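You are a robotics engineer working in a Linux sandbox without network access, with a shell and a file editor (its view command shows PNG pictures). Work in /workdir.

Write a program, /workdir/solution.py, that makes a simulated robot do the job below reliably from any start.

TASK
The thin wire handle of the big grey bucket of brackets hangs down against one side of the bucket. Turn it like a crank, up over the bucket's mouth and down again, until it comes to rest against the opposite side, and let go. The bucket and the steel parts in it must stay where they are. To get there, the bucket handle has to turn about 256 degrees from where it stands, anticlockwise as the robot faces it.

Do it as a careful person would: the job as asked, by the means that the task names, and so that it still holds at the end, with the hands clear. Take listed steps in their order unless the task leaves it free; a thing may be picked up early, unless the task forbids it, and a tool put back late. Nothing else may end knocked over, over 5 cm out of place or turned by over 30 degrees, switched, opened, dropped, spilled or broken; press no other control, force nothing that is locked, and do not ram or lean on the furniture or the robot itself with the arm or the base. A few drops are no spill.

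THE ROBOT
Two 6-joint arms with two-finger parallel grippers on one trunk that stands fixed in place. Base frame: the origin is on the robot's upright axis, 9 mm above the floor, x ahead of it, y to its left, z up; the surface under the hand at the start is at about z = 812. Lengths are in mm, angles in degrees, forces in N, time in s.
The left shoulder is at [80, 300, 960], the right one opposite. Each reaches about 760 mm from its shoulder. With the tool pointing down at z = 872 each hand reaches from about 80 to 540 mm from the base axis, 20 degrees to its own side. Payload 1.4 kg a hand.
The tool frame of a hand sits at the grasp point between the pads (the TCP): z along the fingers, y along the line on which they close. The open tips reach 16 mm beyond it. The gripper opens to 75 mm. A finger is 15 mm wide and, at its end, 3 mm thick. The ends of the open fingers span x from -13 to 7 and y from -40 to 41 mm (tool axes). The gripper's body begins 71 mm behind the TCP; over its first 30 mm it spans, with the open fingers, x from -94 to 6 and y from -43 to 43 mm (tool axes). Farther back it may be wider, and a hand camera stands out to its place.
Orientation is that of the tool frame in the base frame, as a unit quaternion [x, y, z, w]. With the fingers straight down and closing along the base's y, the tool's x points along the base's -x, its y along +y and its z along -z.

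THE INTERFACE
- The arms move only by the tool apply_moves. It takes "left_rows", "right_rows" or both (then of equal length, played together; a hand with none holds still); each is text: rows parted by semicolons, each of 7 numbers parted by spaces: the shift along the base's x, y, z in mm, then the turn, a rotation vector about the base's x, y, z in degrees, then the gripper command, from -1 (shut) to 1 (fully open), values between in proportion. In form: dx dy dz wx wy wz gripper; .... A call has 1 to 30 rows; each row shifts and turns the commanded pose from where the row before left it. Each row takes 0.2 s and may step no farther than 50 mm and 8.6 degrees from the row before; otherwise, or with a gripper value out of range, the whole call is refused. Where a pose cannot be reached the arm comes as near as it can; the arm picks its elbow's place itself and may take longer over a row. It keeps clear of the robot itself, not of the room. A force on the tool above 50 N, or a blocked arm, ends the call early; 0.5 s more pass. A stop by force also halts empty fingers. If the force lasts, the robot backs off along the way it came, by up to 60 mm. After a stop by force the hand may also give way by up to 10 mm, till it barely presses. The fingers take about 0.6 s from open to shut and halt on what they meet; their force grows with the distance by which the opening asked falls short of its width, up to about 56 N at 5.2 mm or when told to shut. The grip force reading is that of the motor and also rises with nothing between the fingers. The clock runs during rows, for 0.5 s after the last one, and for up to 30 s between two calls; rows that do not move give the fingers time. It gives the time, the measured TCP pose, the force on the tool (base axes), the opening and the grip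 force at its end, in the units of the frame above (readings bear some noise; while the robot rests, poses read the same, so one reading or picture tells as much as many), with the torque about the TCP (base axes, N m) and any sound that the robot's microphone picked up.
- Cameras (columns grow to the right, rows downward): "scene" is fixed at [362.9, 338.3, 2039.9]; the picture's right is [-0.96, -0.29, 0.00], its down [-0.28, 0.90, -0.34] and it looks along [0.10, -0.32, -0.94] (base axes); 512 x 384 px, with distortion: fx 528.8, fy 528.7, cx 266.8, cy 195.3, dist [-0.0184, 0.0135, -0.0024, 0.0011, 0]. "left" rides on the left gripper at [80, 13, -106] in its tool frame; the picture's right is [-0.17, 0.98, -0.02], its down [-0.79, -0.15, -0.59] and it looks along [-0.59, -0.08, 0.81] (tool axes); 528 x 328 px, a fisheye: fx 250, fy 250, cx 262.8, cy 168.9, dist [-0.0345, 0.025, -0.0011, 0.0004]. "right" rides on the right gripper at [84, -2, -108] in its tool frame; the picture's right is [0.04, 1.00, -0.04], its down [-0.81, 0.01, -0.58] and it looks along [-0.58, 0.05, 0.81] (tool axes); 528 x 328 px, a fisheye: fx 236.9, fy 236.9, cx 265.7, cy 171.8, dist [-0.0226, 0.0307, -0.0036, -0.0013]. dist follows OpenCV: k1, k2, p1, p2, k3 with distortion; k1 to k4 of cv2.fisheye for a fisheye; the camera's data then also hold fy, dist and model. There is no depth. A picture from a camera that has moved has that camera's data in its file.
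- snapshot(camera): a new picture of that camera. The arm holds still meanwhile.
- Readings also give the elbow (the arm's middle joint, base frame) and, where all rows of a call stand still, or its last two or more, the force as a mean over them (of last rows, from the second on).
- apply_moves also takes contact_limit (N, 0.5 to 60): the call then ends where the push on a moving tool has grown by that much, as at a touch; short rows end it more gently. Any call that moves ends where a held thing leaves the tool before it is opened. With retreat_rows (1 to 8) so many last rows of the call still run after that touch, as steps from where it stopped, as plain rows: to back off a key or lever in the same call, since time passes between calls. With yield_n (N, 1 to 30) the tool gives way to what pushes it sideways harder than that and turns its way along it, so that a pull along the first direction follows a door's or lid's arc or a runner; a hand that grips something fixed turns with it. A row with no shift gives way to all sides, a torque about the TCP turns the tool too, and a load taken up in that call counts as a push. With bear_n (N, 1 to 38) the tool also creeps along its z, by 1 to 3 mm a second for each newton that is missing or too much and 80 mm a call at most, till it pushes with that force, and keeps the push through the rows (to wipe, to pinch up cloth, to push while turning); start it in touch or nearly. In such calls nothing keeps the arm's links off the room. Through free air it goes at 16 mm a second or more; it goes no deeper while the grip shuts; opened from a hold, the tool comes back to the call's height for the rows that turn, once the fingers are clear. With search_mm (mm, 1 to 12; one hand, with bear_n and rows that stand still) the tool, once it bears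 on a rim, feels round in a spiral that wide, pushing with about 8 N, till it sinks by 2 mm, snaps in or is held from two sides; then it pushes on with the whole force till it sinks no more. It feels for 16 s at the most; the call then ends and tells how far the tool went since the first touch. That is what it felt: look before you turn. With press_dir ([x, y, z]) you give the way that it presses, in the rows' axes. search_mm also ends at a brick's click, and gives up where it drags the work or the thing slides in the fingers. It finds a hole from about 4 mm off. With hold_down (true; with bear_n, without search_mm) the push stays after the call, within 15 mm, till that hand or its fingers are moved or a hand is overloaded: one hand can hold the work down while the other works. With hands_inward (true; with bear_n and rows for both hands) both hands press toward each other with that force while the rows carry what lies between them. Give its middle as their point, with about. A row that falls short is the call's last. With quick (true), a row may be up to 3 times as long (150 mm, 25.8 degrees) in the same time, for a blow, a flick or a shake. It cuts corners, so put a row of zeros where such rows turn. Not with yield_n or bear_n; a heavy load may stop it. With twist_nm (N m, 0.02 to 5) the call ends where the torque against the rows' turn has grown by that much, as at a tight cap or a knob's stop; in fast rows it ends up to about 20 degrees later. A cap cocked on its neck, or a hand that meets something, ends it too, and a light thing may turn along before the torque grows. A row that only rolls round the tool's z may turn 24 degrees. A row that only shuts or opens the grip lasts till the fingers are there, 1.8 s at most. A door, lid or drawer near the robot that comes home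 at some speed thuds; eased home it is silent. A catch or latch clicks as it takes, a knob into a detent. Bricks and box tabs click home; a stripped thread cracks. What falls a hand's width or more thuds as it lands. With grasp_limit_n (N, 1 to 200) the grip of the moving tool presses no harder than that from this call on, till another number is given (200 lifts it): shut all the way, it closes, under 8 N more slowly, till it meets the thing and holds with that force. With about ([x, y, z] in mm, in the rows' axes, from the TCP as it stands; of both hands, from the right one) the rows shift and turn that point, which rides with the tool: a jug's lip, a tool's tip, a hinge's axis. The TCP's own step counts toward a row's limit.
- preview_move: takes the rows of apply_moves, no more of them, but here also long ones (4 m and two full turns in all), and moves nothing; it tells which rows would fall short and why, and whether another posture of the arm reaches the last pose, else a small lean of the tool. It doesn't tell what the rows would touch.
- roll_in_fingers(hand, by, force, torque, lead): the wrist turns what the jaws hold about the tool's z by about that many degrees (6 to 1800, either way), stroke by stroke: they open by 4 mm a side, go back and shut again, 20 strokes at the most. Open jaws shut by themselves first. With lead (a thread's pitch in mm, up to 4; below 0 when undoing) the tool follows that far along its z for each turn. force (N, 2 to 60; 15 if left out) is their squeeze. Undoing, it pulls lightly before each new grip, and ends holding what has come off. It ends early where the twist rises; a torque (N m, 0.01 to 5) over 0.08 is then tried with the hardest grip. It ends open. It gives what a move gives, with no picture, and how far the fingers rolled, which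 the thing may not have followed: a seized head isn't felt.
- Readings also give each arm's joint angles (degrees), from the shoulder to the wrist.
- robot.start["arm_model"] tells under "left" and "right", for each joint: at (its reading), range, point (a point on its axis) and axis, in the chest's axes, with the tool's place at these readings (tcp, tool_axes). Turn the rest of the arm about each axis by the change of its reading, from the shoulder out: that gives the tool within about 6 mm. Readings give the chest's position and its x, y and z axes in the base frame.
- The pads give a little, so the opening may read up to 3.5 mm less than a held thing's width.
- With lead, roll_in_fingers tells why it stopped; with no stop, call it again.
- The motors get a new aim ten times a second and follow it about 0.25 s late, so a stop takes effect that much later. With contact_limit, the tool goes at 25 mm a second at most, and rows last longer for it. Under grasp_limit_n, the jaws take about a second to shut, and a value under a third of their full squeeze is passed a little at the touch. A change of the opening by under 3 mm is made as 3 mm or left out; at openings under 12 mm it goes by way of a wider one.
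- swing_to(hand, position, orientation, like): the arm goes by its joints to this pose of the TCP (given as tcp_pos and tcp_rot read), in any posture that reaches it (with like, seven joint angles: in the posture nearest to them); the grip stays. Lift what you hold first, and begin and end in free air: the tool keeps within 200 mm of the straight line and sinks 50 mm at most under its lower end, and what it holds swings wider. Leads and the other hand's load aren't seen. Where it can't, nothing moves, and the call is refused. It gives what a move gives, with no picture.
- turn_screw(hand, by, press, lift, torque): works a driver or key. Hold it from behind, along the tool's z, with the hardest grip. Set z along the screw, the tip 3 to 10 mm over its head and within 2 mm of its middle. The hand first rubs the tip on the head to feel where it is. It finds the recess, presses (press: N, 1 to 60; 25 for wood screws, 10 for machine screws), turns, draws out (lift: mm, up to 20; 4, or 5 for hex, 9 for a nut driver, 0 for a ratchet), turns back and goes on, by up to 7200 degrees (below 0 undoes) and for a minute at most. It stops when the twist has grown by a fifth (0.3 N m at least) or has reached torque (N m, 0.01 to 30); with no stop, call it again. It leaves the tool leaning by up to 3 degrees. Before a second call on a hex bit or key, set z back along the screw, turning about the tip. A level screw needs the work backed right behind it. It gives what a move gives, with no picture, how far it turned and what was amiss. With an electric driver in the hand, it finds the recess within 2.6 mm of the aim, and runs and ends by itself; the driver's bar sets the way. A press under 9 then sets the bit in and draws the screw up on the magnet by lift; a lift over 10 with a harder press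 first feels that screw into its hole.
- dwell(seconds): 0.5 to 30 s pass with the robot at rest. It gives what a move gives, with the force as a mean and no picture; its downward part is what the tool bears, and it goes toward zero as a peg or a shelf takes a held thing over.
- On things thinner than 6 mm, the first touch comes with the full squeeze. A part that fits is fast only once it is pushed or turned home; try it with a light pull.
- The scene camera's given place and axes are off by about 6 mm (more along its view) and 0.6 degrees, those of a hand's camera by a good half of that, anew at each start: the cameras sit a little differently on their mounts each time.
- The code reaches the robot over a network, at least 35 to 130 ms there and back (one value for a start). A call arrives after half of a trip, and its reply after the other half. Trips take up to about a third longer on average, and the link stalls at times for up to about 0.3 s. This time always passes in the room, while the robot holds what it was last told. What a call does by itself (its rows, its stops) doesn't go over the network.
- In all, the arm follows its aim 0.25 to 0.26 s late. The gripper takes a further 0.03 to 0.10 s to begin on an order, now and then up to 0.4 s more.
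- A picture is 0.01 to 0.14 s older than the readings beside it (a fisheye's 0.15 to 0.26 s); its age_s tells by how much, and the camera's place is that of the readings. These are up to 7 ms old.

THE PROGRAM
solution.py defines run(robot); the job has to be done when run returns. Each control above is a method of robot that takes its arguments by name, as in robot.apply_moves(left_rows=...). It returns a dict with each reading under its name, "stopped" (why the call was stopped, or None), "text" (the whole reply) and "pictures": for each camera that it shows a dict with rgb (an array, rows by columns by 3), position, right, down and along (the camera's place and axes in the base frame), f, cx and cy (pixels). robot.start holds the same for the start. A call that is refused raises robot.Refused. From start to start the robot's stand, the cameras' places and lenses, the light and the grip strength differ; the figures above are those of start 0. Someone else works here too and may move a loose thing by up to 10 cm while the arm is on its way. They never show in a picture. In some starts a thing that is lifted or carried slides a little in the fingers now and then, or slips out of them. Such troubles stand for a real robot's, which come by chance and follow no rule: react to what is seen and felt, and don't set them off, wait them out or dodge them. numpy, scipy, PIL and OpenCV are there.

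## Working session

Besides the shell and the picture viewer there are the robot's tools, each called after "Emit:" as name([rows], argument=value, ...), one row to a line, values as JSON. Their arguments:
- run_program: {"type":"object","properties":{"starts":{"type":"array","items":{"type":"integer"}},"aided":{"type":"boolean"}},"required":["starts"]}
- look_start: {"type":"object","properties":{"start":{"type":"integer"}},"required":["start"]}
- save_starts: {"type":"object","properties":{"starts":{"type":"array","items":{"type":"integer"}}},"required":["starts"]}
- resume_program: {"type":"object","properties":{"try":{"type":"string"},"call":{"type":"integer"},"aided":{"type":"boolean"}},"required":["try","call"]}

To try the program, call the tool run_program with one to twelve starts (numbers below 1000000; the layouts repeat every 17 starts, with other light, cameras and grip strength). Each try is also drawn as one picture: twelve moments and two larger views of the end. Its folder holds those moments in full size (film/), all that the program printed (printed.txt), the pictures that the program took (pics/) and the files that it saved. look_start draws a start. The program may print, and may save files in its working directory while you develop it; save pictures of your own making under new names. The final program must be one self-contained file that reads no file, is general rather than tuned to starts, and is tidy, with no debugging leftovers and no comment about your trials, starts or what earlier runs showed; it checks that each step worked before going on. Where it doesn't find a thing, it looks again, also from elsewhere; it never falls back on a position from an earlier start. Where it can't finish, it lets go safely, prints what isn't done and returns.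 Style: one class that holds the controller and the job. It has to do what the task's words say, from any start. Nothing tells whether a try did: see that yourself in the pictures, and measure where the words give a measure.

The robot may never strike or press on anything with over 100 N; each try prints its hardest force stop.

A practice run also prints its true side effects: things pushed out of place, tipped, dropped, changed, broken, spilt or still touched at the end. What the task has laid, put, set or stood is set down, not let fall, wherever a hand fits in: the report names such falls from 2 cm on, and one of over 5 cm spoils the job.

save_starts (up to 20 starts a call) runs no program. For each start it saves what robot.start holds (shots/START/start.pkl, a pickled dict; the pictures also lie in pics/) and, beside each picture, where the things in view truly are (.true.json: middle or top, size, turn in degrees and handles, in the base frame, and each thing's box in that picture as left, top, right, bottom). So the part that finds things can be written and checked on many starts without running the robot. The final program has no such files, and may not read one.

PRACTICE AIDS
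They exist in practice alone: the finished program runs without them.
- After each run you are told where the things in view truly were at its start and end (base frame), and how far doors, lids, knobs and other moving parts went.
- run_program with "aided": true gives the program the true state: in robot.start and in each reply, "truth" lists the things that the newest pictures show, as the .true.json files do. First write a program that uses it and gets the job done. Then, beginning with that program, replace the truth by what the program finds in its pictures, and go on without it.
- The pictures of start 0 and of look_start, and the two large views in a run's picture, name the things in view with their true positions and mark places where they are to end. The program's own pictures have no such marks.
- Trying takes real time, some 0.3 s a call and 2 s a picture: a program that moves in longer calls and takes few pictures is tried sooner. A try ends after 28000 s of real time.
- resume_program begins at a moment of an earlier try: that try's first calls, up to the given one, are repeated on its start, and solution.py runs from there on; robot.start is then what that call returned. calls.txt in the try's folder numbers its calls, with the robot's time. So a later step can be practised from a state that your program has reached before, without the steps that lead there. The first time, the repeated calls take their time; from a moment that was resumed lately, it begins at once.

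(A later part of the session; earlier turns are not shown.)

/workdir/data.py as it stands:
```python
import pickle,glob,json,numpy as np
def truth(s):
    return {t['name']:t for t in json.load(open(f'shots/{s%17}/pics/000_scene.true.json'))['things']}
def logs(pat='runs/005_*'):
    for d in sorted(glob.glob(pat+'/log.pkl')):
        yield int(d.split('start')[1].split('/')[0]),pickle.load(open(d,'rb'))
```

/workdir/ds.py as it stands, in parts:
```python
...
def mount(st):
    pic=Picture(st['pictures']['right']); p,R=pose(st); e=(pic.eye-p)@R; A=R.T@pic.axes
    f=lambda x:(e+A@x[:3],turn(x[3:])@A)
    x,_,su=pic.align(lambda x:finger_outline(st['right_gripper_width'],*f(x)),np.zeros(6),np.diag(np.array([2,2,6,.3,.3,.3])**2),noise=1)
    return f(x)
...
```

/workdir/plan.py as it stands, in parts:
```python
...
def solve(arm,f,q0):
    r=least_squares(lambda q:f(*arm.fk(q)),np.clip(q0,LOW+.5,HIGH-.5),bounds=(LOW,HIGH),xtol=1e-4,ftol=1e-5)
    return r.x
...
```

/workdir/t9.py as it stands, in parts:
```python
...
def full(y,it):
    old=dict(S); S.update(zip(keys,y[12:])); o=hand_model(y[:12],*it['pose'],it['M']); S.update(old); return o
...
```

Create /workdir/main.py:
```python
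"""Turn the bucket's wire handle over the mouth until it rests against the other side.

The scene camera finds the rim. An edge model of the bucket is then fitted to the pictures
of the right hand's camera, which gives the bucket's place and size, the hinge axis, the
handle's angle and the errors of the arm's readings. The right hand pinches the wire on
the half nearer to the robot and leads it round the hinge like a crank.

Lengths are in mm and angles in degrees. The handle's angle is 0 when it points level to
the robot's right and 90 when it stands upright.
"""
from types import SimpleNamespace

import cv2
import numpy as np
from scipy.ndimage import map_coordinates
from scipy.optimize import least_squares
from scipy.spatial.transform import Rotation

UP = np.array([0.0, 0.0, 1.0])

# The bucket's shape in rim diameters. Rings are (radius, height above the hinge axis).
RIM_RING, RIM_TUBE = (0.4832, 0.0785), 0.0153
RIB_RINGS, RIB_TUBE = ((0.4675, -0.0297), (0.4547, -0.1233)), 0.0077
WALL_TOP, WALL_FOOT = (0.4705, 0.0785), (0.3733, -0.8263)
HANDLE_HALF_SPAN, HANDLE_REACH, WIRE_TUBE = 0.5264, 0.572, 0.0048
HANGS_RIGHT, UPRIGHT, HANGS_LEFT = -38.0, 90.0, 218.0
BODY, WIRE = 0, 1

# What is estimated: the middle of the hinge, the rim's diameter, the bearing of the near
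# lug, the handle's angle, and the errors in the readings of the hand's place and joints.
CENTRE, SIZE, BEARING, ANGLE, HAND_ERROR, JOINT_ERROR = slice(0, 3), 3, 4, 5, slice(6, 9), slice(9, 15)
GUESS = np.array([600, 0, 1020, 320, 205, HANGS_RIGHT, 0, 0, 0, 0, 0, 0, 0, 0, 0], float)
DOUBT = np.array([40, 40, 70, 28, 12, 0.5, 3, 3, 3, 0.6, 0.6, 0.7, 3.5, 2, 2.5])
SCENE_CAMERA_DOUBT = np.array([4, 4, 10, 0.5, 0.5, 0.5])
HAND_CAMERA_DOUBT = np.array([2, 2, 6, 0.3, 0.3, 0.3])

# The gripper in tool axes; a finger's y counts outward from its pad.
FINGER_OUTLINE = np.array([[-42.1, 2.0, -25.6], [-17.1, 0.3, 1.2], [-4.2, 0.2, 15.2], [7.5, 0.4, 15.2],
                           [6.1, 3.0, 13.7], [6.4, 7.4, -12.3], [6.7, 13.3, -26.9], [6.8, 22.5, -49.1]])
FINGER_ROOT = np.array([[7, 23, -72], [-70, 2, -72], [-70, 23, -72]])
PALM = np.array([[x, y, z] for x in (-94, 7) for y in (-50, 50) for z in (-68, -100)])
TOOL_CORNERS = np.vstack([PALM, [[0, -25, 16], [0, 25, 16], [100, -8, -100]]])
MIRROR = np.array([1, -1, 1])

# The arm: which of the seven joint readings are real joints, and postures to plan from.
JOINTS = [0, 1, 3, 4, 5, 6]
JOINT_MARGIN = np.array([60, 18, 10, 4, 12, 2])
LOOKING_POSTURE = np.array([10.0, -15, 110, 40, 55, -25])
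PARKED_POSTURE = np.array([-38.0, 15, 78, 78, 90, -30])
TRUNK_EDGE = np.array([180.0, -65.0])  # front and top of the arms' plate, from the chest
TRUNK_CLEARANCE = 58.0

# The grip: where along the wire (from the near lug), and how far ahead of the TCP it lies.
GRIP_ALONG, GRIP_DEPTH = 48.0, 7.0
NEAR, HOVER = 28.0, 72.0
OPEN, AJAR, SHUT = 1.0, -0.1, -1.0
ATTEMPTS = 6


# ---------------------------------------------------------------- geometry

def unit(v):
    return v / np.linalg.norm(v, axis=-1, keepdims=True)


def turn(rotation_vector):
    return cv2.Rodrigues(np.radians(np.asarray(rotation_vector, float)))[0]


def level(bearing):
    """Horizontal unit vectors."""
    a = np.radians(bearing)
    return np.stack([np.cos(a), np.sin(a), np.zeros_like(a)], -1)


def nudged(eye, axes, error):
    """A camera's place and axes, shifted and turned in its own axes."""
    return eye + axes @ error[:3], axes @ turn(error[3:])


def wall_radius(height):
    (r0, h0), (r1, h1) = WALL_FOOT, WALL_TOP
    return r0 + (r1 - r0) * (height - h0) / (h1 - h0)


def wire_curve(bearing, angle, along):
    """Points of the wire (in diameters, from the hinge's middle) and its directions there."""
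    axis = HANDLE_HALF_SPAN * level(bearing)
    spoke = HANDLE_REACH * (np.cos(np.radians(angle)) * level(bearing + 90) + np.sin(np.radians(angle)) * UP)
    c, s = np.cos(np.radians(along))[..., None], np.sin(np.radians(along))[..., None]
    return c * axis + s * spoke, unit(c * spoke - s * axis)


def bucket_outline(state, eye, axes):
    """The bucket's edges in a camera's axes. Signed edges are brighter on their right."""
    eye = (eye - state[CENTRE]) / state[SIZE]
    facing = np.degrees(np.arctan2(eye[1], eye[0]))
    half = np.degrees(np.arccos(np.clip(wall_radius(eye[2]) / np.hypot(eye[0], eye[1]), -1, 0.999)))
    front = facing + half * np.linspace(-0.95, 0.95, 30)
    pieces = []

    def ring(bearings, radius, height):
        return radius * level(bearings) + height * UP, level(bearings + 90)

    def add(points, tangents, part=BODY, bright=False):
        pieces.append((points, tangents, np.full(len(points), part), np.full(len(points), bright)))

    def add_tube(points, tangents, radius, part=BODY):
        for way in (tangents, -tangents):
            add(points + radius * unit(np.cross(way, points - eye)), way, part, bright=True)

    add_tube(*wire_curve(state[BEARING], state[ANGLE], np.arange(2.0, 77, 2)), WIRE_TUBE, WIRE)
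    add_tube(*ring(facing + np.arange(0.0, 360, 4), *RIM_RING), RIM_TUBE)
    for rib in RIB_RINGS:
        add_tube(*ring(front, *rib), RIB_TUBE)
    add(*ring(front, *WALL_FOOT))
    heights = np.linspace(-0.78, -0.2, 30)[:, None]
    for bearing in (facing - half, facing + half):
        side = wall_radius(heights) * level(bearing) + heights * UP
        add(side, unit(np.gradient(side, axis=0)))
    points, tangents, part, bright = (np.concatenate(column) for column in zip(*pieces))

    def meets_bucket(rays):
        steps = np.array([0.02, 0.04, 0.07, 0.1, 0.15, 0.2, 0.3, 0.5, 0.8])[:, None]
        x, y, z = np.moveaxis(points[:, None] + steps * rays[:, None], -1, 0)
        return ((np.hypot(x, y) < wall_radius(z) - 0.002) & (z > WALL_FOOT[1]) & (z < WALL_TOP[1])).any(1)

    rays = unit(points - eye)
    return SimpleNamespace(points=state[SIZE] * (points - eye) @ axes, tangents=tangents @ axes, part=part,
                           signed=bright & meets_bucket(rays), visible=~meets_bucket(-rays))


def finger_outline(opening, eye, axes):
    """The dark fingers' edges in the axes of the hand's camera."""
    counts = [10, 6, 2, 1, 8, 8, 8]
    sides = np.diff(FINGER_OUTLINE, axis=0)
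    points = np.vstack([corner + np.outer((np.arange(n) + 0.5) / n, side)
                        for corner, side, n in zip(FINGER_OUTLINE, sides, counts)]) + [0, opening / 2, 0]
    tangents = np.repeat(unit(sides), counts, 0)
    points, tangents = np.vstack([points, points * MIRROR]), np.vstack([-tangents, tangents * MIRROR])
    every = np.ones(len(points), bool)
    return SimpleNamespace(points=(points - eye) @ axes, tangents=tangents @ axes,
                           part=np.full(len(points), BODY), signed=every, visible=every)


# ---------------------------------------------------------------- pictures

def prepare(data):
    """A picture with its camera, its gradients and a mask of the usable pixels."""
    grey = cv2.GaussianBlur(np.log(np.mean(data["rgb"], axis=2, dtype=np.float32) + 15), (0, 0), 0.8)
    pic = SimpleNamespace(
        grey=grey, gx=cv2.Sobel(grey, cv2.CV_32F, 1, 0) / 8, gy=cv2.Sobel(grey, cv2.CV_32F, 0, 1) / 8,
        eye=np.array(data["position"], float), axes=np.column_stack([data["right"], data["down"], data["along"]]),
        focal=np.array([data["f"], data.get("fy", data["f"])]), centre=np.array([data["cx"], data["cy"]]),
        dist=np.array(data.get("dist", np.zeros(5)), float), fisheye=data.get("model") == "fisheye",
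        usable=np.zeros(grey.shape, np.uint8))
    pic.usable[3:-3, 3:-3] = 1
    if pic.fisheye:
        v, u = np.indices(grey.shape)
        pic.usable[np.hypot(u - data["cx"], v - data["cy"]) > 0.475 * grey.shape[1]] = 0
    return pic


def project(pic, points):
    """The pixels of points that are given in the camera's axes."""
    x, y, z = np.moveaxis(points, -1, 0)
    if pic.fisheye:
        r = np.hypot(x, y) + 1e-9
        a = np.arctan2(r, z)
        gain = a * np.polyval([*pic.dist[3::-1], 1], a * a) / r
        u, v = x * gain, y * gain
    else:
        k1, k2, p1, p2, k3 = pic.dist
        x, y = x / z, y / z
        r2 = x * x + y * y
        gain = np.polyval([k3, k2, k1, 1], r2)
        u = x * gain + 2 * p1 * x * y + p2 * (r2 + 2 * x * x)
        v = y * gain + 2 * p2 * x * y + p1 * (r2 + 2 * y * y)
    return np.stack([u, v], -1) * pic.focal + pic.centre


def cells(pic, pixels):
    """Row and column indices, clamped to the picture's unusable border."""
    last = np.array(pic.grey.shape[::-1]) - 1
    u, v = np.moveaxis(np.clip(pixels + 0.5, 0, last).astype(np.int32), -1, 0)
    return v, u


def hide(pic, corners):
    """Mark the pixels behind a convex body as unusable."""
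    hull = cv2.convexHull(project(pic, corners).astype(np.int32))
    cv2.fillConvexPoly(pic.usable, hull, 0)
    cv2.polylines(pic.usable, [hull], True, 0, 10)


def find_mouth(pic):
    """The largest clear level circle that is dark inside, as it falls on a plane of guessed
    height: its middle and radius there, or None."""
    step, height = 4.0, GUESS[2]
    xs, ys = np.arange(100, 1100, step), np.arange(-560, 560, step)
    grid = np.stack([*np.meshgrid(xs, ys), np.full((len(ys), len(xs)), height)], -1)
    pixels = project(pic, (grid - pic.eye) @ pic.axes).astype(np.float32)
    plan = cv2.remap(pic.grey, pixels, None, cv2.INTER_LINEAR, borderMode=cv2.BORDER_REPLICATE)
    gx, gy = cv2.Sobel(plan, cv2.CV_32F, 1, 0) / 8, cv2.Sobel(plan, cv2.CV_32F, 0, 1) / 8
    gain = pic.usable[cells(pic, pixels)] / (np.hypot(gx, gy) + 0.04)
    best, mouth = 0.5, None
    for radius in np.arange(105.0, 225, 3):
        n = int(radius / step) + 3
        dy, dx = np.mgrid[-n:n + 1, -n:n + 1].astype(np.float32)
        r = np.hypot(dx, dy) + 1e-6
        band = np.exp(-(r - radius / step) ** 2)
        band /= band.sum() * r
        score = sum(cv2.filter2D(g * gain, -1, band * d, borderType=cv2.BORDER_CONSTANT)
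                    for g, d in ((gx, dx), (gy, dy)))
        if score.max() > best:
            best, mouth = score.max(), (grid.reshape(-1, 3)[score.argmax()], radius)
    return mouth


def edge_distances(pic, bins):
    """Per gradient direction, the distance to the nearest edge: first signed, then unsigned."""
    edges = cv2.Canny(*((g * 4000).astype(np.int16) for g in (pic.gx, pic.gy)), 60, 130, L2gradient=True)
    _, labels, stats, _ = cv2.connectedComponentsWithStats(edges)
    edges = (edges > 0) & (stats[labels, cv2.CC_STAT_AREA] >= 12) & (pic.usable > 0)
    direction = np.arctan2(pic.gy, pic.gx)
    maps = []
    for k in range(bins):
        alike = edges & (np.cos(direction - 2 * np.pi * k / bins) > 0.92)
        maps.append(np.minimum(cv2.distanceTransform((~alike).astype(np.uint8), cv2.DIST_L2, 3), 100))
    return np.concatenate([maps, np.minimum(maps, np.roll(maps, bins // 2, 0))])


def linearise(pic, model, state, root):
    """The model's visible edges in the picture, and how they move along each column of root."""
    outline = model(state)
    pixels = project(pic, outline.points)
    keep = outline.visible & (pic.usable[cells(pic, pixels)] > 0)
    pixels = pixels[keep]
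    along = unit(project(pic, (outline.points + outline.tangents)[keep]) - pixels)
    slopes = [(project(pic, model(state + 0.01 * column).points[keep]) - pixels) / 0.01 for column in root.T]
    return SimpleNamespace(pixels=pixels, normals=along[:, ::-1] * [-1, 1], slopes=np.stack(slopes, -1),
                           signed=outline.signed[keep], part=outline.part[keep])


def search(pic, model, mean, root, bins=16, size=250):
    """Coarse match of the model to the edges by differential evolution, in standard deviations."""
    rng = np.random.default_rng(0)
    distances = edge_distances(pic, bins)
    crowd = rng.normal(size=(4000, len(mean))) * rng.uniform(0.2, 1.3, (4000, 1))
    best = np.zeros(len(mean))
    for reach in (16, 9, 5, 3):
        edges = linearise(pic, model, mean + root @ best, root)
        if len(edges.pixels) < 20:
            break
        layer = np.round(np.arctan2(edges.normals[:, 1], edges.normals[:, 0]) * bins / (2 * np.pi))
        layer = layer.astype(int) % bins + bins * ~edges.signed

        def cost(trials):
            v, u = cells(pic, edges.pixels + np.tensordot(trials - best, edges.slopes, (1, 2)))
            miss = np.where(pic.usable[v, u], np.minimum(distances[layer, v, u] / reach, 1), 0.7)
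            return miss.mean(1) + 0.004 * (trials ** 2).sum(1)

        costs = cost(crowd)
        for _ in range(14):
            order = np.argsort(costs)[:size]
            crowd, costs = crowd[order], costs[order]
            leader = crowd[rng.integers(size // 5, size=size)]
            a, b = crowd[rng.integers(size, size=(2, size))]
            pull, spread = rng.uniform(0.05, 0.75, (2, size, 1))
            trials = crowd + pull * (leader - crowd) + spread * (a - b)
            trial_costs = cost(trials)
            better = trial_costs < costs
            crowd[better], costs[better] = trials[better], trial_costs[better]
        best = crowd[costs.argmin()].copy()
    return best


def nearest_edges(pic, edges, reach):
    """How far along its normal each model edge lies from one in the picture, and how sure that is."""
    steps = np.arange(-reach - 1, reach + 1.01, 0.25)
    u, v = np.moveaxis(edges.pixels[:, None] + steps[:, None] * edges.normals[:, None], -1, 0)
    gx, gy = (map_coordinates(g, [v, u], prefilter=False, mode="nearest") for g in (pic.gx, pic.gy))
    rise = gx * edges.normals[:, :1] + gy * edges.normals[:, 1:]
    rise = np.where(edges.signed[:, None], rise, np.abs(rise))
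    peak = (rise >= np.roll(rise, 1, 1)) & (rise > np.roll(rise, -1, 1)) & (np.abs(steps) <= reach)
    peak &= (rise > 0.008) & (rise > 0.88 * np.hypot(gx, gy))
    merit = peak * rise * np.exp(-(steps / reach) ** 2)
    return steps[merit.argmax(1)], merit.max(1) / (merit.max(1) + 0.015)


def align(pic, model, mean, cov, noise):
    """Update a Gaussian belief by fitting model(state) to the picture's edges.
    Also tells what share of the body's and of the wire's edges was found."""
    identity = np.eye(len(mean))
    root = np.linalg.cholesky(cov + 1e-8 * identity)
    z = search(pic, model, mean, root)
    for reach in (5, 4, 3, 3):
        edges = linearise(pic, model, mean + root @ z, root)
        offset, trust = nearest_edges(pic, edges, reach)
        rows = np.einsum("ni,nik->nk", edges.normals, edges.slopes)
        step = np.zeros(len(mean))
        for _ in range(4):
            weight = trust / (1 + (3 * (offset - rows @ step) / reach) ** 2) / noise ** 2
            information = identity + rows.T @ (rows * weight[:, None])
            step = np.linalg.solve(information, rows.T @ (weight * offset) - z)
        z = z + step
    found = (trust > 0.4) & (np.abs(offset - rows @ step) < 1.6)
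    body, wire = (found[edges.part == part].sum() / max((edges.part == part).sum(), least)
                  for part, least in ((BODY, 60), (WIRE, 20)))
    return SimpleNamespace(state=mean + root @ z, cov=root @ np.linalg.inv(information) @ root.T,
                           body=body, wire=wire)


# ---------------------------------------------------------------- the controller and the job

class HandleTurner:
    """A step that doesn't work out raises RuntimeError; the job then lets go and looks afresh."""

    def __init__(self, robot):
        self.robot = robot
        self.reading = robot.start
        self.chest = np.array(robot.start["chest position"], float)
        self.arms = {hand: self.read_arm(hand) for hand in ("left", "right")}
        self.aim = {hand: self.read_pose(hand) for hand in self.arms}
        self.grip = {hand: OPEN for hand in self.arms}
        self.state, self.cov = GUESS.copy(), np.diag(DOUBT ** 2)
        self.mount = None  # the hand camera's place and axes in the tool frame
        self.mouth = None  # where the scene camera last showed the bucket
        self.at_bucket = False

    # ------------------------------------------------------------ kinematics

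    def read_arm(self, hand):
        model = {key: np.array(value, float) for key, value in self.robot.start["arm_model"][hand].items()}
        axes = np.array(self.robot.start["chest axes"], float)
        low, high = model["range"][JOINTS].T
        return SimpleNamespace(home=model["at"][JOINTS], low=low + JOINT_MARGIN, high=high - JOINT_MARGIN,
                               points=self.chest + model["point"][JOINTS] @ axes,
                               axes=unit(model["axis"][JOINTS] @ axes),
                               tcp=self.chest + model["tcp"] @ axes, tool=(model["tool_axes"] @ axes).T)

    def read_pose(self, hand="right"):
        return (np.array(self.reading[f"{hand}_tcp_pos"], float),
                Rotation.from_quat(self.reading[f"{hand}_tcp_rot"]).as_matrix())

    def read_posture(self, hand="right"):
        return np.array(self.reading[f"{hand}_joint angles"], float)[JOINTS]

    def forward(self, posture, hand="right"):
        """The TCP, the tool's axes and the joints' places, as the arm would read them."""
        arm = self.arms[hand]
        rotation, shift, joints = np.eye(3), np.zeros(3), []
        for point, axis, change in zip(arm.points, arm.axes, posture - arm.home):
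            joints.append(rotation @ point + shift)
            rotation = rotation @ turn(axis * change)
            shift = joints[-1] - rotation @ point
        return rotation @ arm.tcp + shift, rotation @ arm.tool, np.array(joints)

    def true_forward(self, posture, state):
        """Where the right hand truly is in a posture; HAND_ERROR is its error in the first one."""
        arm = self.arms["right"]
        place, axes, _ = self.forward(posture + state[JOINT_ERROR])
        return place + state[HAND_ERROR] + arm.tcp - self.forward(arm.home + state[JOINT_ERROR])[0], axes

    def true_pose(self, state):
        """The right hand's reading, corrected by its estimated errors."""
        posture = self.read_posture()
        place, axes = self.read_pose()
        model_place, model_axes, _ = self.forward(posture)
        true_place, true_axes = self.true_forward(posture, state)
        return place + true_place - model_place, true_axes @ model_axes.T @ axes

    def hand_angle(self):
        """The angle of the handle that would pass through the TCP."""
        spoke = self.true_pose(self.state)[0] - self.state[CENTRE]
        return UPRIGHT - np.degrees(np.arctan2(spoke @ level(self.state[BEARING] + 90), spoke[2]))

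    def wire_in_jaws(self, angle):
        """Where the wire crosses the fingers' middle plane: tool y and z."""
        place, axes = self.true_pose(self.state)
        curve = wire_curve(self.state[BEARING], angle, GRIP_ALONG + np.arange(-25, 25, 0.25))[0]
        points = (self.state[CENTRE] + self.state[SIZE] * curve - place) @ axes
        return points[np.abs(points[:, 0]).argmin(), 1:]

    # ------------------------------------------------------------ planning

    def plan(self, wish, seed, off_bucket=False):
        """The right arm's posture that best zeroes wish(posture, place, axes), within its joints'
        range and clear of the trunk, the bench and, if asked, the bucket and the handle's sweep."""
        arm, centre, size = self.arms["right"], self.state[CENTRE], self.state[SIZE]

        def faults(posture):
            place, axes = self.true_forward(posture, self.state)
            joints = self.forward(posture)[2]
            points = np.vstack([np.linspace(joints[2], joints[3], 8), joints[4:], place + TOOL_CORNERS @ axes.T])
            beyond = (points - self.chest)[:, [0, 2]] - TRUNK_EDGE
            to_trunk = np.linalg.norm(np.maximum(beyond, 0), axis=1) + np.minimum(beyond.max(1), 0)
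            x, y, z = (points - centre).T
            room = [to_trunk - TRUNK_CLEARANCE, z - WALL_FOOT[1] * size - 65]
            if off_bucket:
                room.append(np.sqrt(x * x + y * y + np.maximum(z, 0) ** 2) - HANDLE_HALF_SPAN * size - 30)
            return np.concatenate([wish(posture, place, axes), np.minimum(np.concatenate(room), 0)])

        return least_squares(faults, np.clip(seed, arm.low + 0.5, arm.high - 0.5), bounds=(arm.low, arm.high),
                             xtol=1e-4, ftol=1e-5, max_nfev=60).x

    def crank_posture(self, angle, depth, seed=None):
        """The jaws across the wire of a handle at this angle, with the wire depth ahead of the TCP."""
        bearing = self.state[BEARING]
        point, tangent = wire_curve(bearing, angle, np.array(GRIP_ALONG))
        point = self.state[CENTRE] + self.state[SIZE] * point
        sideways, upward = np.cos(np.radians(angle)), (1 + np.sin(np.radians(angle))) / 2
        pointing = -unit(level(bearing) + 0.6 * sideways * level(bearing + 90) + 0.35 * upward ** 2 * UP)
        closing = unit(np.cross(tangent, pointing))
        target = point - depth * pointing

        def wish(_, place, axes):
            return np.r_[3 * (place - target), 100 * axes[:, 1] @ tangent,
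                         60 * (axes[:, 2] - pointing), 10 * (axes[:, 1] - closing)]

        if seed is None:
            seed = np.array([30 - 30 * sideways, 30, 100, 90 * upward - 80, 90 - 55 * sideways, UPRIGHT - angle])
        return self.plan(wish, seed)

    def crank_path(self, stations):
        """Poses through (angle, depth) stations, each planned on from the one before."""
        posture, poses = self.read_posture(), []
        for angle, depth in stations:
            posture = self.crank_posture(angle, depth, posture)
            poses.append(self.forward(posture)[:2])
        return poses

    def viewing_posture(self, aside=22.0, distance=1.3):
        """The hand's camera faces the near lug from its right, with the bucket clear of the fingers."""
        centre, size, bearing = self.state[CENTRE], self.state[SIZE], self.state[BEARING]
        eye = centre + size * (distance * level(bearing + aside) + 0.05 * UP)
        spot = centre + size * (0.4 * level(bearing) + 0.1 * UP)

        def wish(_, place, axes):
            camera = place + axes @ self.mount[0]
            return np.r_[camera - eye, 600 * (axes @ self.mount[1][:, 2] - unit(spot - camera)), 100 * axes[2, 1]]

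        return self.plan(wish, LOOKING_POSTURE, off_bucket=True)

    # ------------------------------------------------------------ moving

    def move(self, poses, pace=40.0, hand="right"):
        """Command the poses in turn, by at most pace mm a row."""
        rows = []
        place, axes = self.aim[hand]
        for next_place, next_axes in poses:
            shift, twist = next_place - place, Rotation.from_matrix(next_axes @ axes.T).as_rotvec(degrees=True)
            n = int(max(np.linalg.norm(shift) / pace, np.linalg.norm(twist) / 8)) + 1
            rows += [" ".join(f"{value:.3f}" for value in (*shift / n, *twist / n, self.grip[hand]))] * n
            place, axes = next_place, next_axes
        for first in range(0, len(rows), 30):
            try:
                self.reading = self.robot.apply_moves(**{f"{hand}_rows": "; ".join(rows[first:first + 30])})
                trouble = self.reading["stopped"] or ("out of reach" in self.reading["text"] and "out of reach")
            except self.robot.Refused as refusal:
                trouble = f"refused: {refusal}"
            if trouble:
                self.aim[hand] = self.read_pose(hand)
                raise RuntimeError(f"the {hand} arm stopped short ({trouble})")
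        self.aim[hand] = place, axes

    def set_grip(self, grip):
        self.grip["right"] = grip
        self.move([self.aim["right"]] * 4)

    def travel(self, goal, hand="right"):
        """Go to a posture through free air, round the bucket once that has been found."""
        start = self.read_posture(hand)
        postures = np.linspace(start, goal, int(np.abs(goal - start).max() / 7) + 2)[1:]
        if hand == "right" and self.mouth is not None:
            detour = np.zeros(6)
            for i, straight in enumerate(postures.copy()):
                postures[i] = self.plan(lambda posture, *_: posture - straight, straight + detour, off_bucket=True)
                detour = postures[i] - straight
        self.move([self.forward(posture, hand)[:2] for posture in postures], hand=hand)

    def creep_to(self, angle, depth):
        """Bring the jaws slowly to the wire, making up for the lag of the soft joints."""
        target, axes = self.crank_path([(angle, depth)])[0]
        lead = np.zeros(3)
        for _ in range(5):
            self.move([(target + lead, axes)], pace=6.0)
            miss = target - self.read_pose()[0]
            if np.all(np.abs(miss @ axes) < [3.0, 2.5, 1.0]):
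                break
            lead = np.clip(lead + 0.8 * miss, -12, 12)

    def raise_hands(self):
        """Lift both hands off the bench, away from the middle, and park the left one."""
        for hand, outward in (("left", 1), ("right", -1)):
            _, axes = self.aim[hand]
            self.move([(self.arms[hand].tcp + [-50, 30 * outward, 120], axes)], hand=hand)
        self.travel(PARKED_POSTURE, "left")

    # ------------------------------------------------------------ seeing

    def calibrate_camera(self):
        """Correct the place of the hand's camera by the fingers' outline against the bench."""
        data, best = self.robot.start["pictures"]["right"], -1.0
        for tries_left in (2, 1, 0):
            pic, (place, axes) = prepare(data), self.read_pose()
            given = (pic.eye - place) @ axes, axes.T @ pic.axes
            fit = align(pic, lambda error: finger_outline(self.reading["right_gripper_width"], *nudged(*given, error)),
                        np.zeros(6), np.diag(HAND_CAMERA_DOUBT ** 2), noise=1.0)
            if fit.body > best:
                best, self.mount = fit.body, nudged(*given, fit.state) if fit.body > 0.5 else given
            if best > 0.75 or not tries_left:
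                return
            self.move([(self.aim["right"][0] + [0, -40, 30], self.aim["right"][1])] * 2)
            data = self.robot.snapshot(camera="right")["pictures"]["right"]

    def picture(self, camera):
        pic = prepare(self.robot.snapshot(camera=camera)["pictures"][camera])
        if camera == "right":
            finger = np.vstack([FINGER_OUTLINE, FINGER_ROOT]) + [0, self.reading["right_gripper_width"] / 2, 0]
            for corners in (finger, finger * MIRROR, PALM):
                hide(pic, (corners - self.mount[0]) @ self.mount[1])
        return pic

    def find_bucket(self):
        """Begin the bucket's estimate anew from the scene camera. Tells whether it was seen."""
        pic = self.picture("scene")
        mouth = find_mouth(pic)
        if mouth is None:
            return False
        middle, radius = mouth
        ray = (middle - pic.eye) * (RIM_RING[0] - RIM_TUBE) / radius - RIM_RING[1] * UP
        size = np.average([GUESS[SIZE], (GUESS[2] - pic.eye[2]) / ray[2]],
                          weights=[DOUBT[SIZE] ** -2, (ray[2] / DOUBT[2]) ** 2])
        n = len(GUESS)
        mean = np.r_[pic.eye + size * ray, size, self.state[BEARING], HANGS_RIGHT, GUESS[6:], np.zeros(6)]
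        fit = align(pic, lambda state: bucket_outline(state, *nudged(pic.eye, pic.axes, state[n:])),
                    mean, self.scene_prior(ray), noise=1.0)
        if fit.body < 0.45:
            return False
        self.mouth, self.state, self.cov = middle, fit.state[:n], fit.cov[:n, :n]
        self.forget(BEARING, mean[BEARING], DOUBT[BEARING])
        return True

    @staticmethod
    def scene_prior(ray):
        """One picture of the mouth leaves the bucket free to slide along a ray as it grows."""
        cov = np.diag(np.r_[15, 15, 20, 1, DOUBT[4:], SCENE_CAMERA_DOUBT] ** 2)
        cov[:4, :4] += DOUBT[SIZE] ** 2 * np.outer([*ray, 1], [*ray, 1])
        return cov

    def forget(self, index, value, doubt):
        """Replace one entry of the estimate by a guess that is independent of the others."""
        self.state[index] = value
        self.cov[index, :] = self.cov[:, index] = 0
        self.cov[index, index] = doubt ** 2

    def look(self, guesses, drift):
        """Refine the estimate by the hand's camera, trying each (angle, doubt) for the handle.
        drift tells by how many mm the arm's errors may have changed since the last look.
        Tells whether both the bucket and the wire were seen."""
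        pic = self.picture("right")
        self.cov[6:, 6:] += np.diag((drift * np.array([1, 1, 1, 0.03, 0.03, 0.03, 0.3, 0.3, 0.3])) ** 2)

        def model(state):
            place, axes = self.true_pose(state)
            return bucket_outline(state, place + axes @ self.mount[0], axes @ self.mount[1])

        for angle, doubt in guesses:
            self.forget(ANGLE, angle, doubt)
            fit = align(pic, model, self.state, self.cov, noise=3.0)
            if fit.body > 0.5 and fit.wire > 0.5:
                self.state, self.cov = fit.state, fit.cov
                return True
        return False

    def bucket_shift(self):
        """About how far the scene camera shows the bucket from where it was found; None if hidden."""
        mouth = find_mouth(self.picture("scene"))
        return None if mouth is None else np.linalg.norm(mouth[0] - self.mouth)

    # ------------------------------------------------------------ the job

    def survey(self):
        """Find the bucket, its hinge axis and the handle's angle, from several places if need be."""
        if not self.find_bucket():
            self.travel(PARKED_POSTURE)
            if not self.find_bucket():
                raise RuntimeError("the scene camera doesn't show the bucket")
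        self.grip["right"] = OPEN
        hanging = [(HANGS_RIGHT, 0.5), (HANGS_LEFT, 0.5)]
        raised = [(angle, 15.0) for angle in (UPRIGHT, UPRIGHT - 45, UPRIGHT + 45, UPRIGHT - 90, UPRIGHT + 90)]
        for aside, distance, guesses in ((22, 1.3, hanging), (10, 1.2, hanging + raised), (36, 1.35, hanging + raised)):
            self.travel(self.viewing_posture(aside, distance))
            if self.look(guesses, drift=2.0):
                return
        raise RuntimeError("the hand's camera doesn't show the handle")

    def holds_wire(self):
        return 1.5 < self.reading["right_gripper_width"] < 10

    def grasp(self):
        """Close in on the wire, looking at each stop, and pinch it."""
        hanging = self.state[ANGLE] < HANGS_RIGHT + 3

        def look_at_wire(drift):
            if not self.look([(HANGS_RIGHT, 0.5) if hanging else (self.state[ANGLE], 3.0)], drift):
                raise RuntimeError("the wire isn't where it was seen before")

        self.grip["right"] = AJAR
        self.travel(self.crank_posture(self.state[ANGLE], HOVER))
        self.at_bucket = True
        if (self.bucket_shift() or 0) > 10:
            raise RuntimeError("the bucket has moved")
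        look_at_wire(drift=2.0)
        self.creep_to(self.state[ANGLE], NEAR)
        look_at_wire(drift=1.0)
        for _ in range(3):
            self.creep_to(self.state[ANGLE] + 0.5, GRIP_DEPTH)
            look_at_wire(drift=0.7)
            aside, depth = self.wire_in_jaws(self.state[ANGLE])
            if abs(aside) < 6 and abs(depth - GRIP_DEPTH) < 2.5:
                break
        else:
            raise RuntimeError("the jaws don't get round the wire")
        self.set_grip(SHUT)
        if not self.holds_wire():
            raise RuntimeError("the jaws didn't shut on the wire")

    def lead_wire(self, start, end, pace):
        """Lead the held wire along its arc. Where it pulls the hand off the arc, shift the arc."""
        angles = np.linspace(start, end, int(abs(end - start) / 4) + 2)[1:]
        self.move(self.crank_path([(angle, GRIP_DEPTH) for angle in angles]), pace)
        if not self.holds_wire():
            raise RuntimeError("the wire slipped out of the jaws")
        pull = self.read_pose()[0] - self.crank_path([(self.hand_angle(), GRIP_DEPTH)])[0][0]
        self.state[HAND_ERROR] -= pull * max(0.0, 1 - 4 / (np.linalg.norm(pull) + 1e-9))

    def crank(self):
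        """Turn the handle over the mouth, and ease it down until it lies against the far side."""
        start, end = self.state[ANGLE], HANGS_LEFT - 12
        stops = np.linspace(start, end, int(abs(end - start) / 32) + 2)
        for here, there in zip(stops, stops[1:]):
            self.lead_wire(here, there, pace=12.0)
        self.look([(self.hand_angle(), 2.0)], drift=3.0)
        self.lead_wire(end, HANGS_LEFT, pace=5.0)
        for angle in HANGS_LEFT + np.arange(0, 6, 1.5):
            if self.hand_angle() > HANGS_LEFT - 0.3:
                break
            self.lead_wire(angle, angle + 1.5, pace=3.0)
        if self.hand_angle() < HANGS_LEFT - 6:
            raise RuntimeError("the handle stops short of the far side")

    def release(self):
        """Take the push off the wire, open, and draw the fingers off it."""
        self.move([self.read_pose()])
        self.set_grip(AJAR)
        self.move(self.crank_path([(self.hand_angle(), NEAR + 6)]), pace=6.0)

    def withdraw(self):
        """Back out of the handle's sweep and come round to the robot's side of the bucket."""
        if not self.at_bucket:
            return
        if self.grip["right"] == SHUT:
            self.release()
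        angle = float(np.clip(self.hand_angle(), HANGS_RIGHT, HANGS_LEFT))
        if angle > UPRIGHT + 20:
            angles = np.arange(angle - 8, UPRIGHT, -8)
            stations = zip(angles, np.minimum(NEAR + 12 + 0.7 * (angle - angles), HOVER + 15))
        else:
            stations = [(angle, HOVER)]
        self.move(self.crank_path(stations), pace=30.0)
        self.at_bucket = False
        self.travel(self.viewing_posture())

    def rests_on_far_side(self):
        return self.state[ANGLE] > HANGS_LEFT - 3

    def attempt(self):
        """One go at the job. Tells whether the free handle was seen resting on the far side."""
        self.withdraw()
        self.survey()
        if self.rests_on_far_side():
            return True
        self.grasp()
        self.crank()
        self.release()
        return self.look([(HANGS_LEFT, 3.0)], drift=2.0) and self.rests_on_far_side()

    def clear_away(self):
        self.withdraw()
        self.travel(PARKED_POSTURE)
        return True

    @staticmethod
    def tried(step):
        """The step's result, or False if it didn't work out."""
        try:
            return step()
        except RuntimeError as trouble:
            print(f"Setback: {trouble}.")
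            return False

    def run(self):
        self.tried(self.calibrate_camera)
        self.tried(self.raise_hands)
        done = any(self.tried(self.attempt) for _ in range(ATTEMPTS))
        clear = any(self.tried(self.clear_away) for _ in range(3))
        if done:
            print(f"The handle rests against the far side, {self.state[ANGLE] - HANGS_RIGHT:.0f} degrees round.")
        else:
            print("Not done: the handle wasn't seen resting against the far side.")
        if not clear:
            print("Not done: the right hand couldn't be moved clear.")
        if self.mouth is not None and (self.bucket_shift() or 0) > 20:
            print("The bucket is no longer where it was found.")


def run(robot):
    HandleTurner(robot).run()
```

```text
New file created successfully at /workdir/main.py
```

```bash
cd /workdir; cat > t12.py <<'E'
# replay perception on the aided logs
import main as m, numpy as np, pickle, time
from data import *
np.set_printoptions(precision=1,suppress=True,linewidth=170)
fits=[]; al=m.align
def align(*a,**k):
    f=al(*a,**k); fits.append(f); return f
m.align=align
class R:
    Refused=KeyError
    def snapshot(s,camera): return s.next
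for s,L in logs():
    r=R(); r.start=L[0]; h=m.HandleTurner(r); h.calibrate_camera(); T=truth(s); t=T['bucket handle']
    x=np.r_[t['pivot'],T['bucket']['size'][0],np.degrees(np.arctan2(t['axis'][1],t['axis'][0]))%360]
    E={(e[0],e[1]):e for e in L[1:]}
    r.next=E['survey','scene'][2]; ok=h.find_bucket(); print(s,'fingers %.2f'%fits[-2].body,'scene',ok,'%.2f'%fits[-1].body,h.state[:5]-x,np.sqrt(np.diag(h.cov))[:5])
    for tag,g,d in(('survey',[(218,.5),(-38,.5)],2),('pre',[(-38,.5)],2),('near',[(-38,.5)],1),('at',[(-38,.5)],.7),(218,[(218,2)],3),('back',[(218,3)],2),('end',[(-38,.5),(218,.5)],2)):
        e=E[tag,'right']; r.next=e[2]; h.reading=e[3]; n=len(fits); ok=h.look(g,d)
        if tag!='near': print('    ',tag,ok,['%.2f %.2f'%(f.body,f.wire) for f in fits[n:]],h.state[:5]-x,'%.1f'%h.state[5],h.state[6:9],h.wire_in_jaws(h.state[5]) if tag in('at',218) else '')
E
export OMP_NUM_THREADS=1 OPENBLAS_NUM_THREADS=1; time python3 t12.py
```

```text
102 fingers 0.97 scene True 0.71 [-10.5   8.1  -8.9  -0.9  -2.3] [28.2 16.9 77.  27.8 12. ]
     survey True ['0.79 0.32', '0.79 0.99'] [-11.5   8.7  -2.5  -3.    3.2] -37.9 [-0.8  0.4 -0.3] 
     pre True ['0.78 0.78'] [-8.2  4.4 -3.3 -2.6  1.7] -38.1 [-3.7  4.5 -1.1] 
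     at True ['0.71 0.74'] [-8.   5.  -4.1 -1.9  1.9] -37.9 [-3.2  3.1 -1.4] [1.3 9.6]
     218 True ['0.65 0.90'] [-7.6  4.9 -2.7 -2.2  1.4] 216.9 [-4.7  2.9 -6.5] [-2.5  7.3]
     back True ['0.58 0.97'] [-7.3  5.1 -2.6 -1.8  1.3] 217.3 [-2.7  1.7 -6.5] 
     end True ['0.77 0.08', '0.77 0.86'] [-7.4  5.1 -2.4 -1.8  1.3] 218.1 [-2.1  0.7 -5.9] 
104 fingers 0.97 scene True 0.80 [-66.4  27.   55.6 -26.8  -6.2] [25.3 11.1 93.  27.1 12. ]
     survey False ['0.39 0.40', '0.21 0.34'] [-66.4  27.   55.6 -26.8  -6.2] -38.0 [0. 0. 0.] 
     pre False ['0.40 0.11'] [-66.4  27.   55.6 -26.8  -6.2] -38.0 [0. 0. 0.] 
     at False ['0.34 0.48'] [-66.4  27.   55.6 -26.8  -6.2] -38.0 [0. 0. 0.] [16.7 33.4]
     218 False ['0.33 0.44'] [-66.4  27.   55.6 -26.8  -6.2] 218.0 [0. 0. 0.] [-64.5 -32.6]
     back False ['0.27 0.45'] [-66.4  27.   55.6 -26.8  -6.2] 218.0 [0. 0. 0.] 
     end False ['0.60 0.00', '0.27 0.39'] [-66.4  27.   55.6 -26.8  -6.2] 218.0 [0. 0. 0.] 
108 fingers 0.97 scene True 0.85 [-55.9  71.1  61.3 -27.1   3.3] [16.6 19.2 92.5 27.2 12. ]
     survey False ['0.38 0.43', '0.24 0.75'] [-55.9  71.1  61.3 -27.1   3.3] -38.0 [0. 0. 0.] 
     pre False ['0.06 0.14'] [-55.9  71.1  61.3 -27.1   3.3] -38.0 [0. 0. 0.] 
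     at False ['0.07 0.15'] [-55.9  71.1  61.3 -27.1   3.3] -38.0 [0. 0. 0.] [21.4 83. ]
     218 False ['0.22 0.38'] [-55.9  71.1  61.3 -27.1   3.3] 218.0 [0. 0. 0.] [-76.8 -42.6]
     back False ['0.24 0.10'] [-55.9  71.1  61.3 -27.1   3.3] 218.0 [0. 0. 0.] 
     end False ['0.20 0.20', '0.35 0.42'] [-55.9  71.1  61.3 -27.1   3.3] 218.0 [0. 0. 0.] 
109 fingers 0.95 scene True 0.83 [-22.1  -2.6  -6.    5.7   3.3] [52.1 55.4 71.9 28.  12. ]
     survey True ['0.76 0.18', '0.75 0.97'] [-6.   7.9  5.4 -0.6  1.8] -37.9 [-1.9 -0.5  2.6] 
     pre True ['0.86 0.94'] [-3.5  2.4  3.3 -0.2  0.7] -38.1 [-2.6  2.4  3.1] 
     at True ['0.70 0.63'] [-4.3  3.1  2.8  0.2  0.9] -38.0 [-2.2  0.7  3. ] [0.3 9.4]
     218 True ['0.82 0.80'] [-4.2  2.8  3.3 -0.2  0.8] 217.5 [-2.9  2.4  1.7] [-1.2  8.8]
     back True ['0.80 0.81'] [-3.9  2.8  3.5 -0.1  0.6] 217.3 [0.4 0.6 2.3] 
     end True ['0.77 0.12', '0.77 0.86'] [-4.1  2.8  3.1  0.   0.7] 218.1 [-1.7 -0.8  2.7] 
110 fingers 0.97 scene True 0.85 [-57.1  20.4  58.  -25.8  -3.6] [20.9 15.  91.  27.4 12. ]
     survey False ['0.75 0.39', '0.44 0.89'] [-57.1  20.4  58.  -25.8  -3.6] -38.0 [0. 0. 0.] 
     pre True ['0.79 0.85'] [-39.7   1.1  -4.1  -5.1   6.1] -37.9 [-3.7  6.7 -2.6] 
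     at True ['0.75 0.77'] [-38.2   1.9  -3.9  -5.    5.9] -37.8 [-5.7  6.3 -2.5] [-4.   6.2]
     218 False ['0.87 0.13'] [-38.2   1.9  -3.9  -5.    5.9] 218.0 [-5.7  6.3 -2.5] [ 15.7 -16.2]
     back False ['0.38 0.73'] [-38.2   1.9  -3.9  -5.    5.9] 218.0 [-5.7  6.3 -2.5] 
     end True ['0.81 0.00', '0.78 0.90'] [-31.6   5.3  -0.   -6.    2.3] 217.4 [-13.8   0.4  -4.7] 
113 fingers 0.95 scene True 0.84 [ 3.6 -8.8  1.4  2.6  1.5] [56.  59.6 83.  28.  12. ]
     survey True ['0.79 0.10', '0.79 0.96'] [12.4 -8.5 -6.2  4.3 -1.4] -38.1 [-0.9 -1.   0.8] 
     pre True ['0.86 0.85'] [ 9.4 -3.2 -2.4  2.5 -0.1] -38.2 [-1.5 -2.5  0.1] 
     at True ['0.69 0.64'] [ 9.1 -2.8 -2.6  2.6 -0.1] -38.2 [-0.4 -4.1  0. ] [0.3 3.4]
     218 True ['0.80 0.68'] [ 9.3 -2.8 -2.7  3.1 -0.2] 213.0 [ 4.  -7.2 -3.9] [-2.3  3.4]
     back True ['0.91 0.95'] [ 9.6 -2.9 -2.7  3.1 -0.4] 217.1 [ 3.8 -9.5 -5.3] 
     end True ['0.73 0.04', '0.73 0.77'] [10.  -3.1 -3.   3.5 -0.6] 218.0 [ 3.7 -9.2 -4.7] 
117 fingers 0.95 scene True 0.81 [-20.6  61.3  69.2 -26.5   4.6] [15.  23.  91.1 26.9 12. ]
     survey True ['0.71 0.13', '0.74 0.80'] [ -6.7  29.5 -23.3   3.3   7.2] -38.2 [-0.5  4.9 -2.4] 
     pre True ['0.58 0.86'] [ -5.8  26.3 -19.1   2.4   6.1] -37.6 [-3.3  9.7 -4.1] 
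     at True ['0.56 0.66'] [ -5.4  25.6 -18.2   2.4   5.6] -37.9 [-4.4 10.5 -4.6] [-1.5 11.5]
     218 True ['0.50 0.55'] [ -4.7  24.  -16.1   1.9   4.4] 215.5 [ -7.7  11.8 -11.6] [-2.9 10.9]
     back True ['0.67 0.62'] [ -4.2  24.2 -16.2   2.5   4.3] 216.7 [ -4.7  11.2 -12.8] 
     end True ['0.67 0.12', '0.67 0.61'] [ -3.8  24.  -15.7   2.7   3.9] 218.0 [ -0.4  13.6 -13.7] 
118 fingers 0.94 scene True 0.85 [-54.5  39.   67.6 -29.3   4.6] [17.7 17.  93.5 27.  12. ]
     survey False ['0.40 0.46', '0.36 0.86'] [-54.5  39.   67.6 -29.3   4.6] -38.0 [0. 0. 0.] 
     pre True ['0.52 0.83'] [-38.3  21.9 -12.6  -5.6  17.4] -37.8 [-1.9  2.5 -0.8] 
     at False ['0.37 0.80'] [-38.3  21.9 -12.6  -5.6  17.4] -38.0 [-1.9  2.5 -0.8] [-8.8 18. ]
     218 False ['0.38 0.09'] [-38.3  21.9 -12.6  -5.6  17.4] 218.0 [-1.9  2.5 -0.8] [ 29.7 -33.4]
     back False ['0.74 0.42'] [-38.3  21.9 -12.6  -5.6  17.4] 218.0 [-1.9  2.5 -0.8] 
     end False ['0.81 0.18', '0.81 0.25'] [-38.3  21.9 -12.6  -5.6  17.4] 218.0 [-1.9  2.5 -0.8] 
real	0m29.288s
user	0m27.645s
sys	0m1.309s
```

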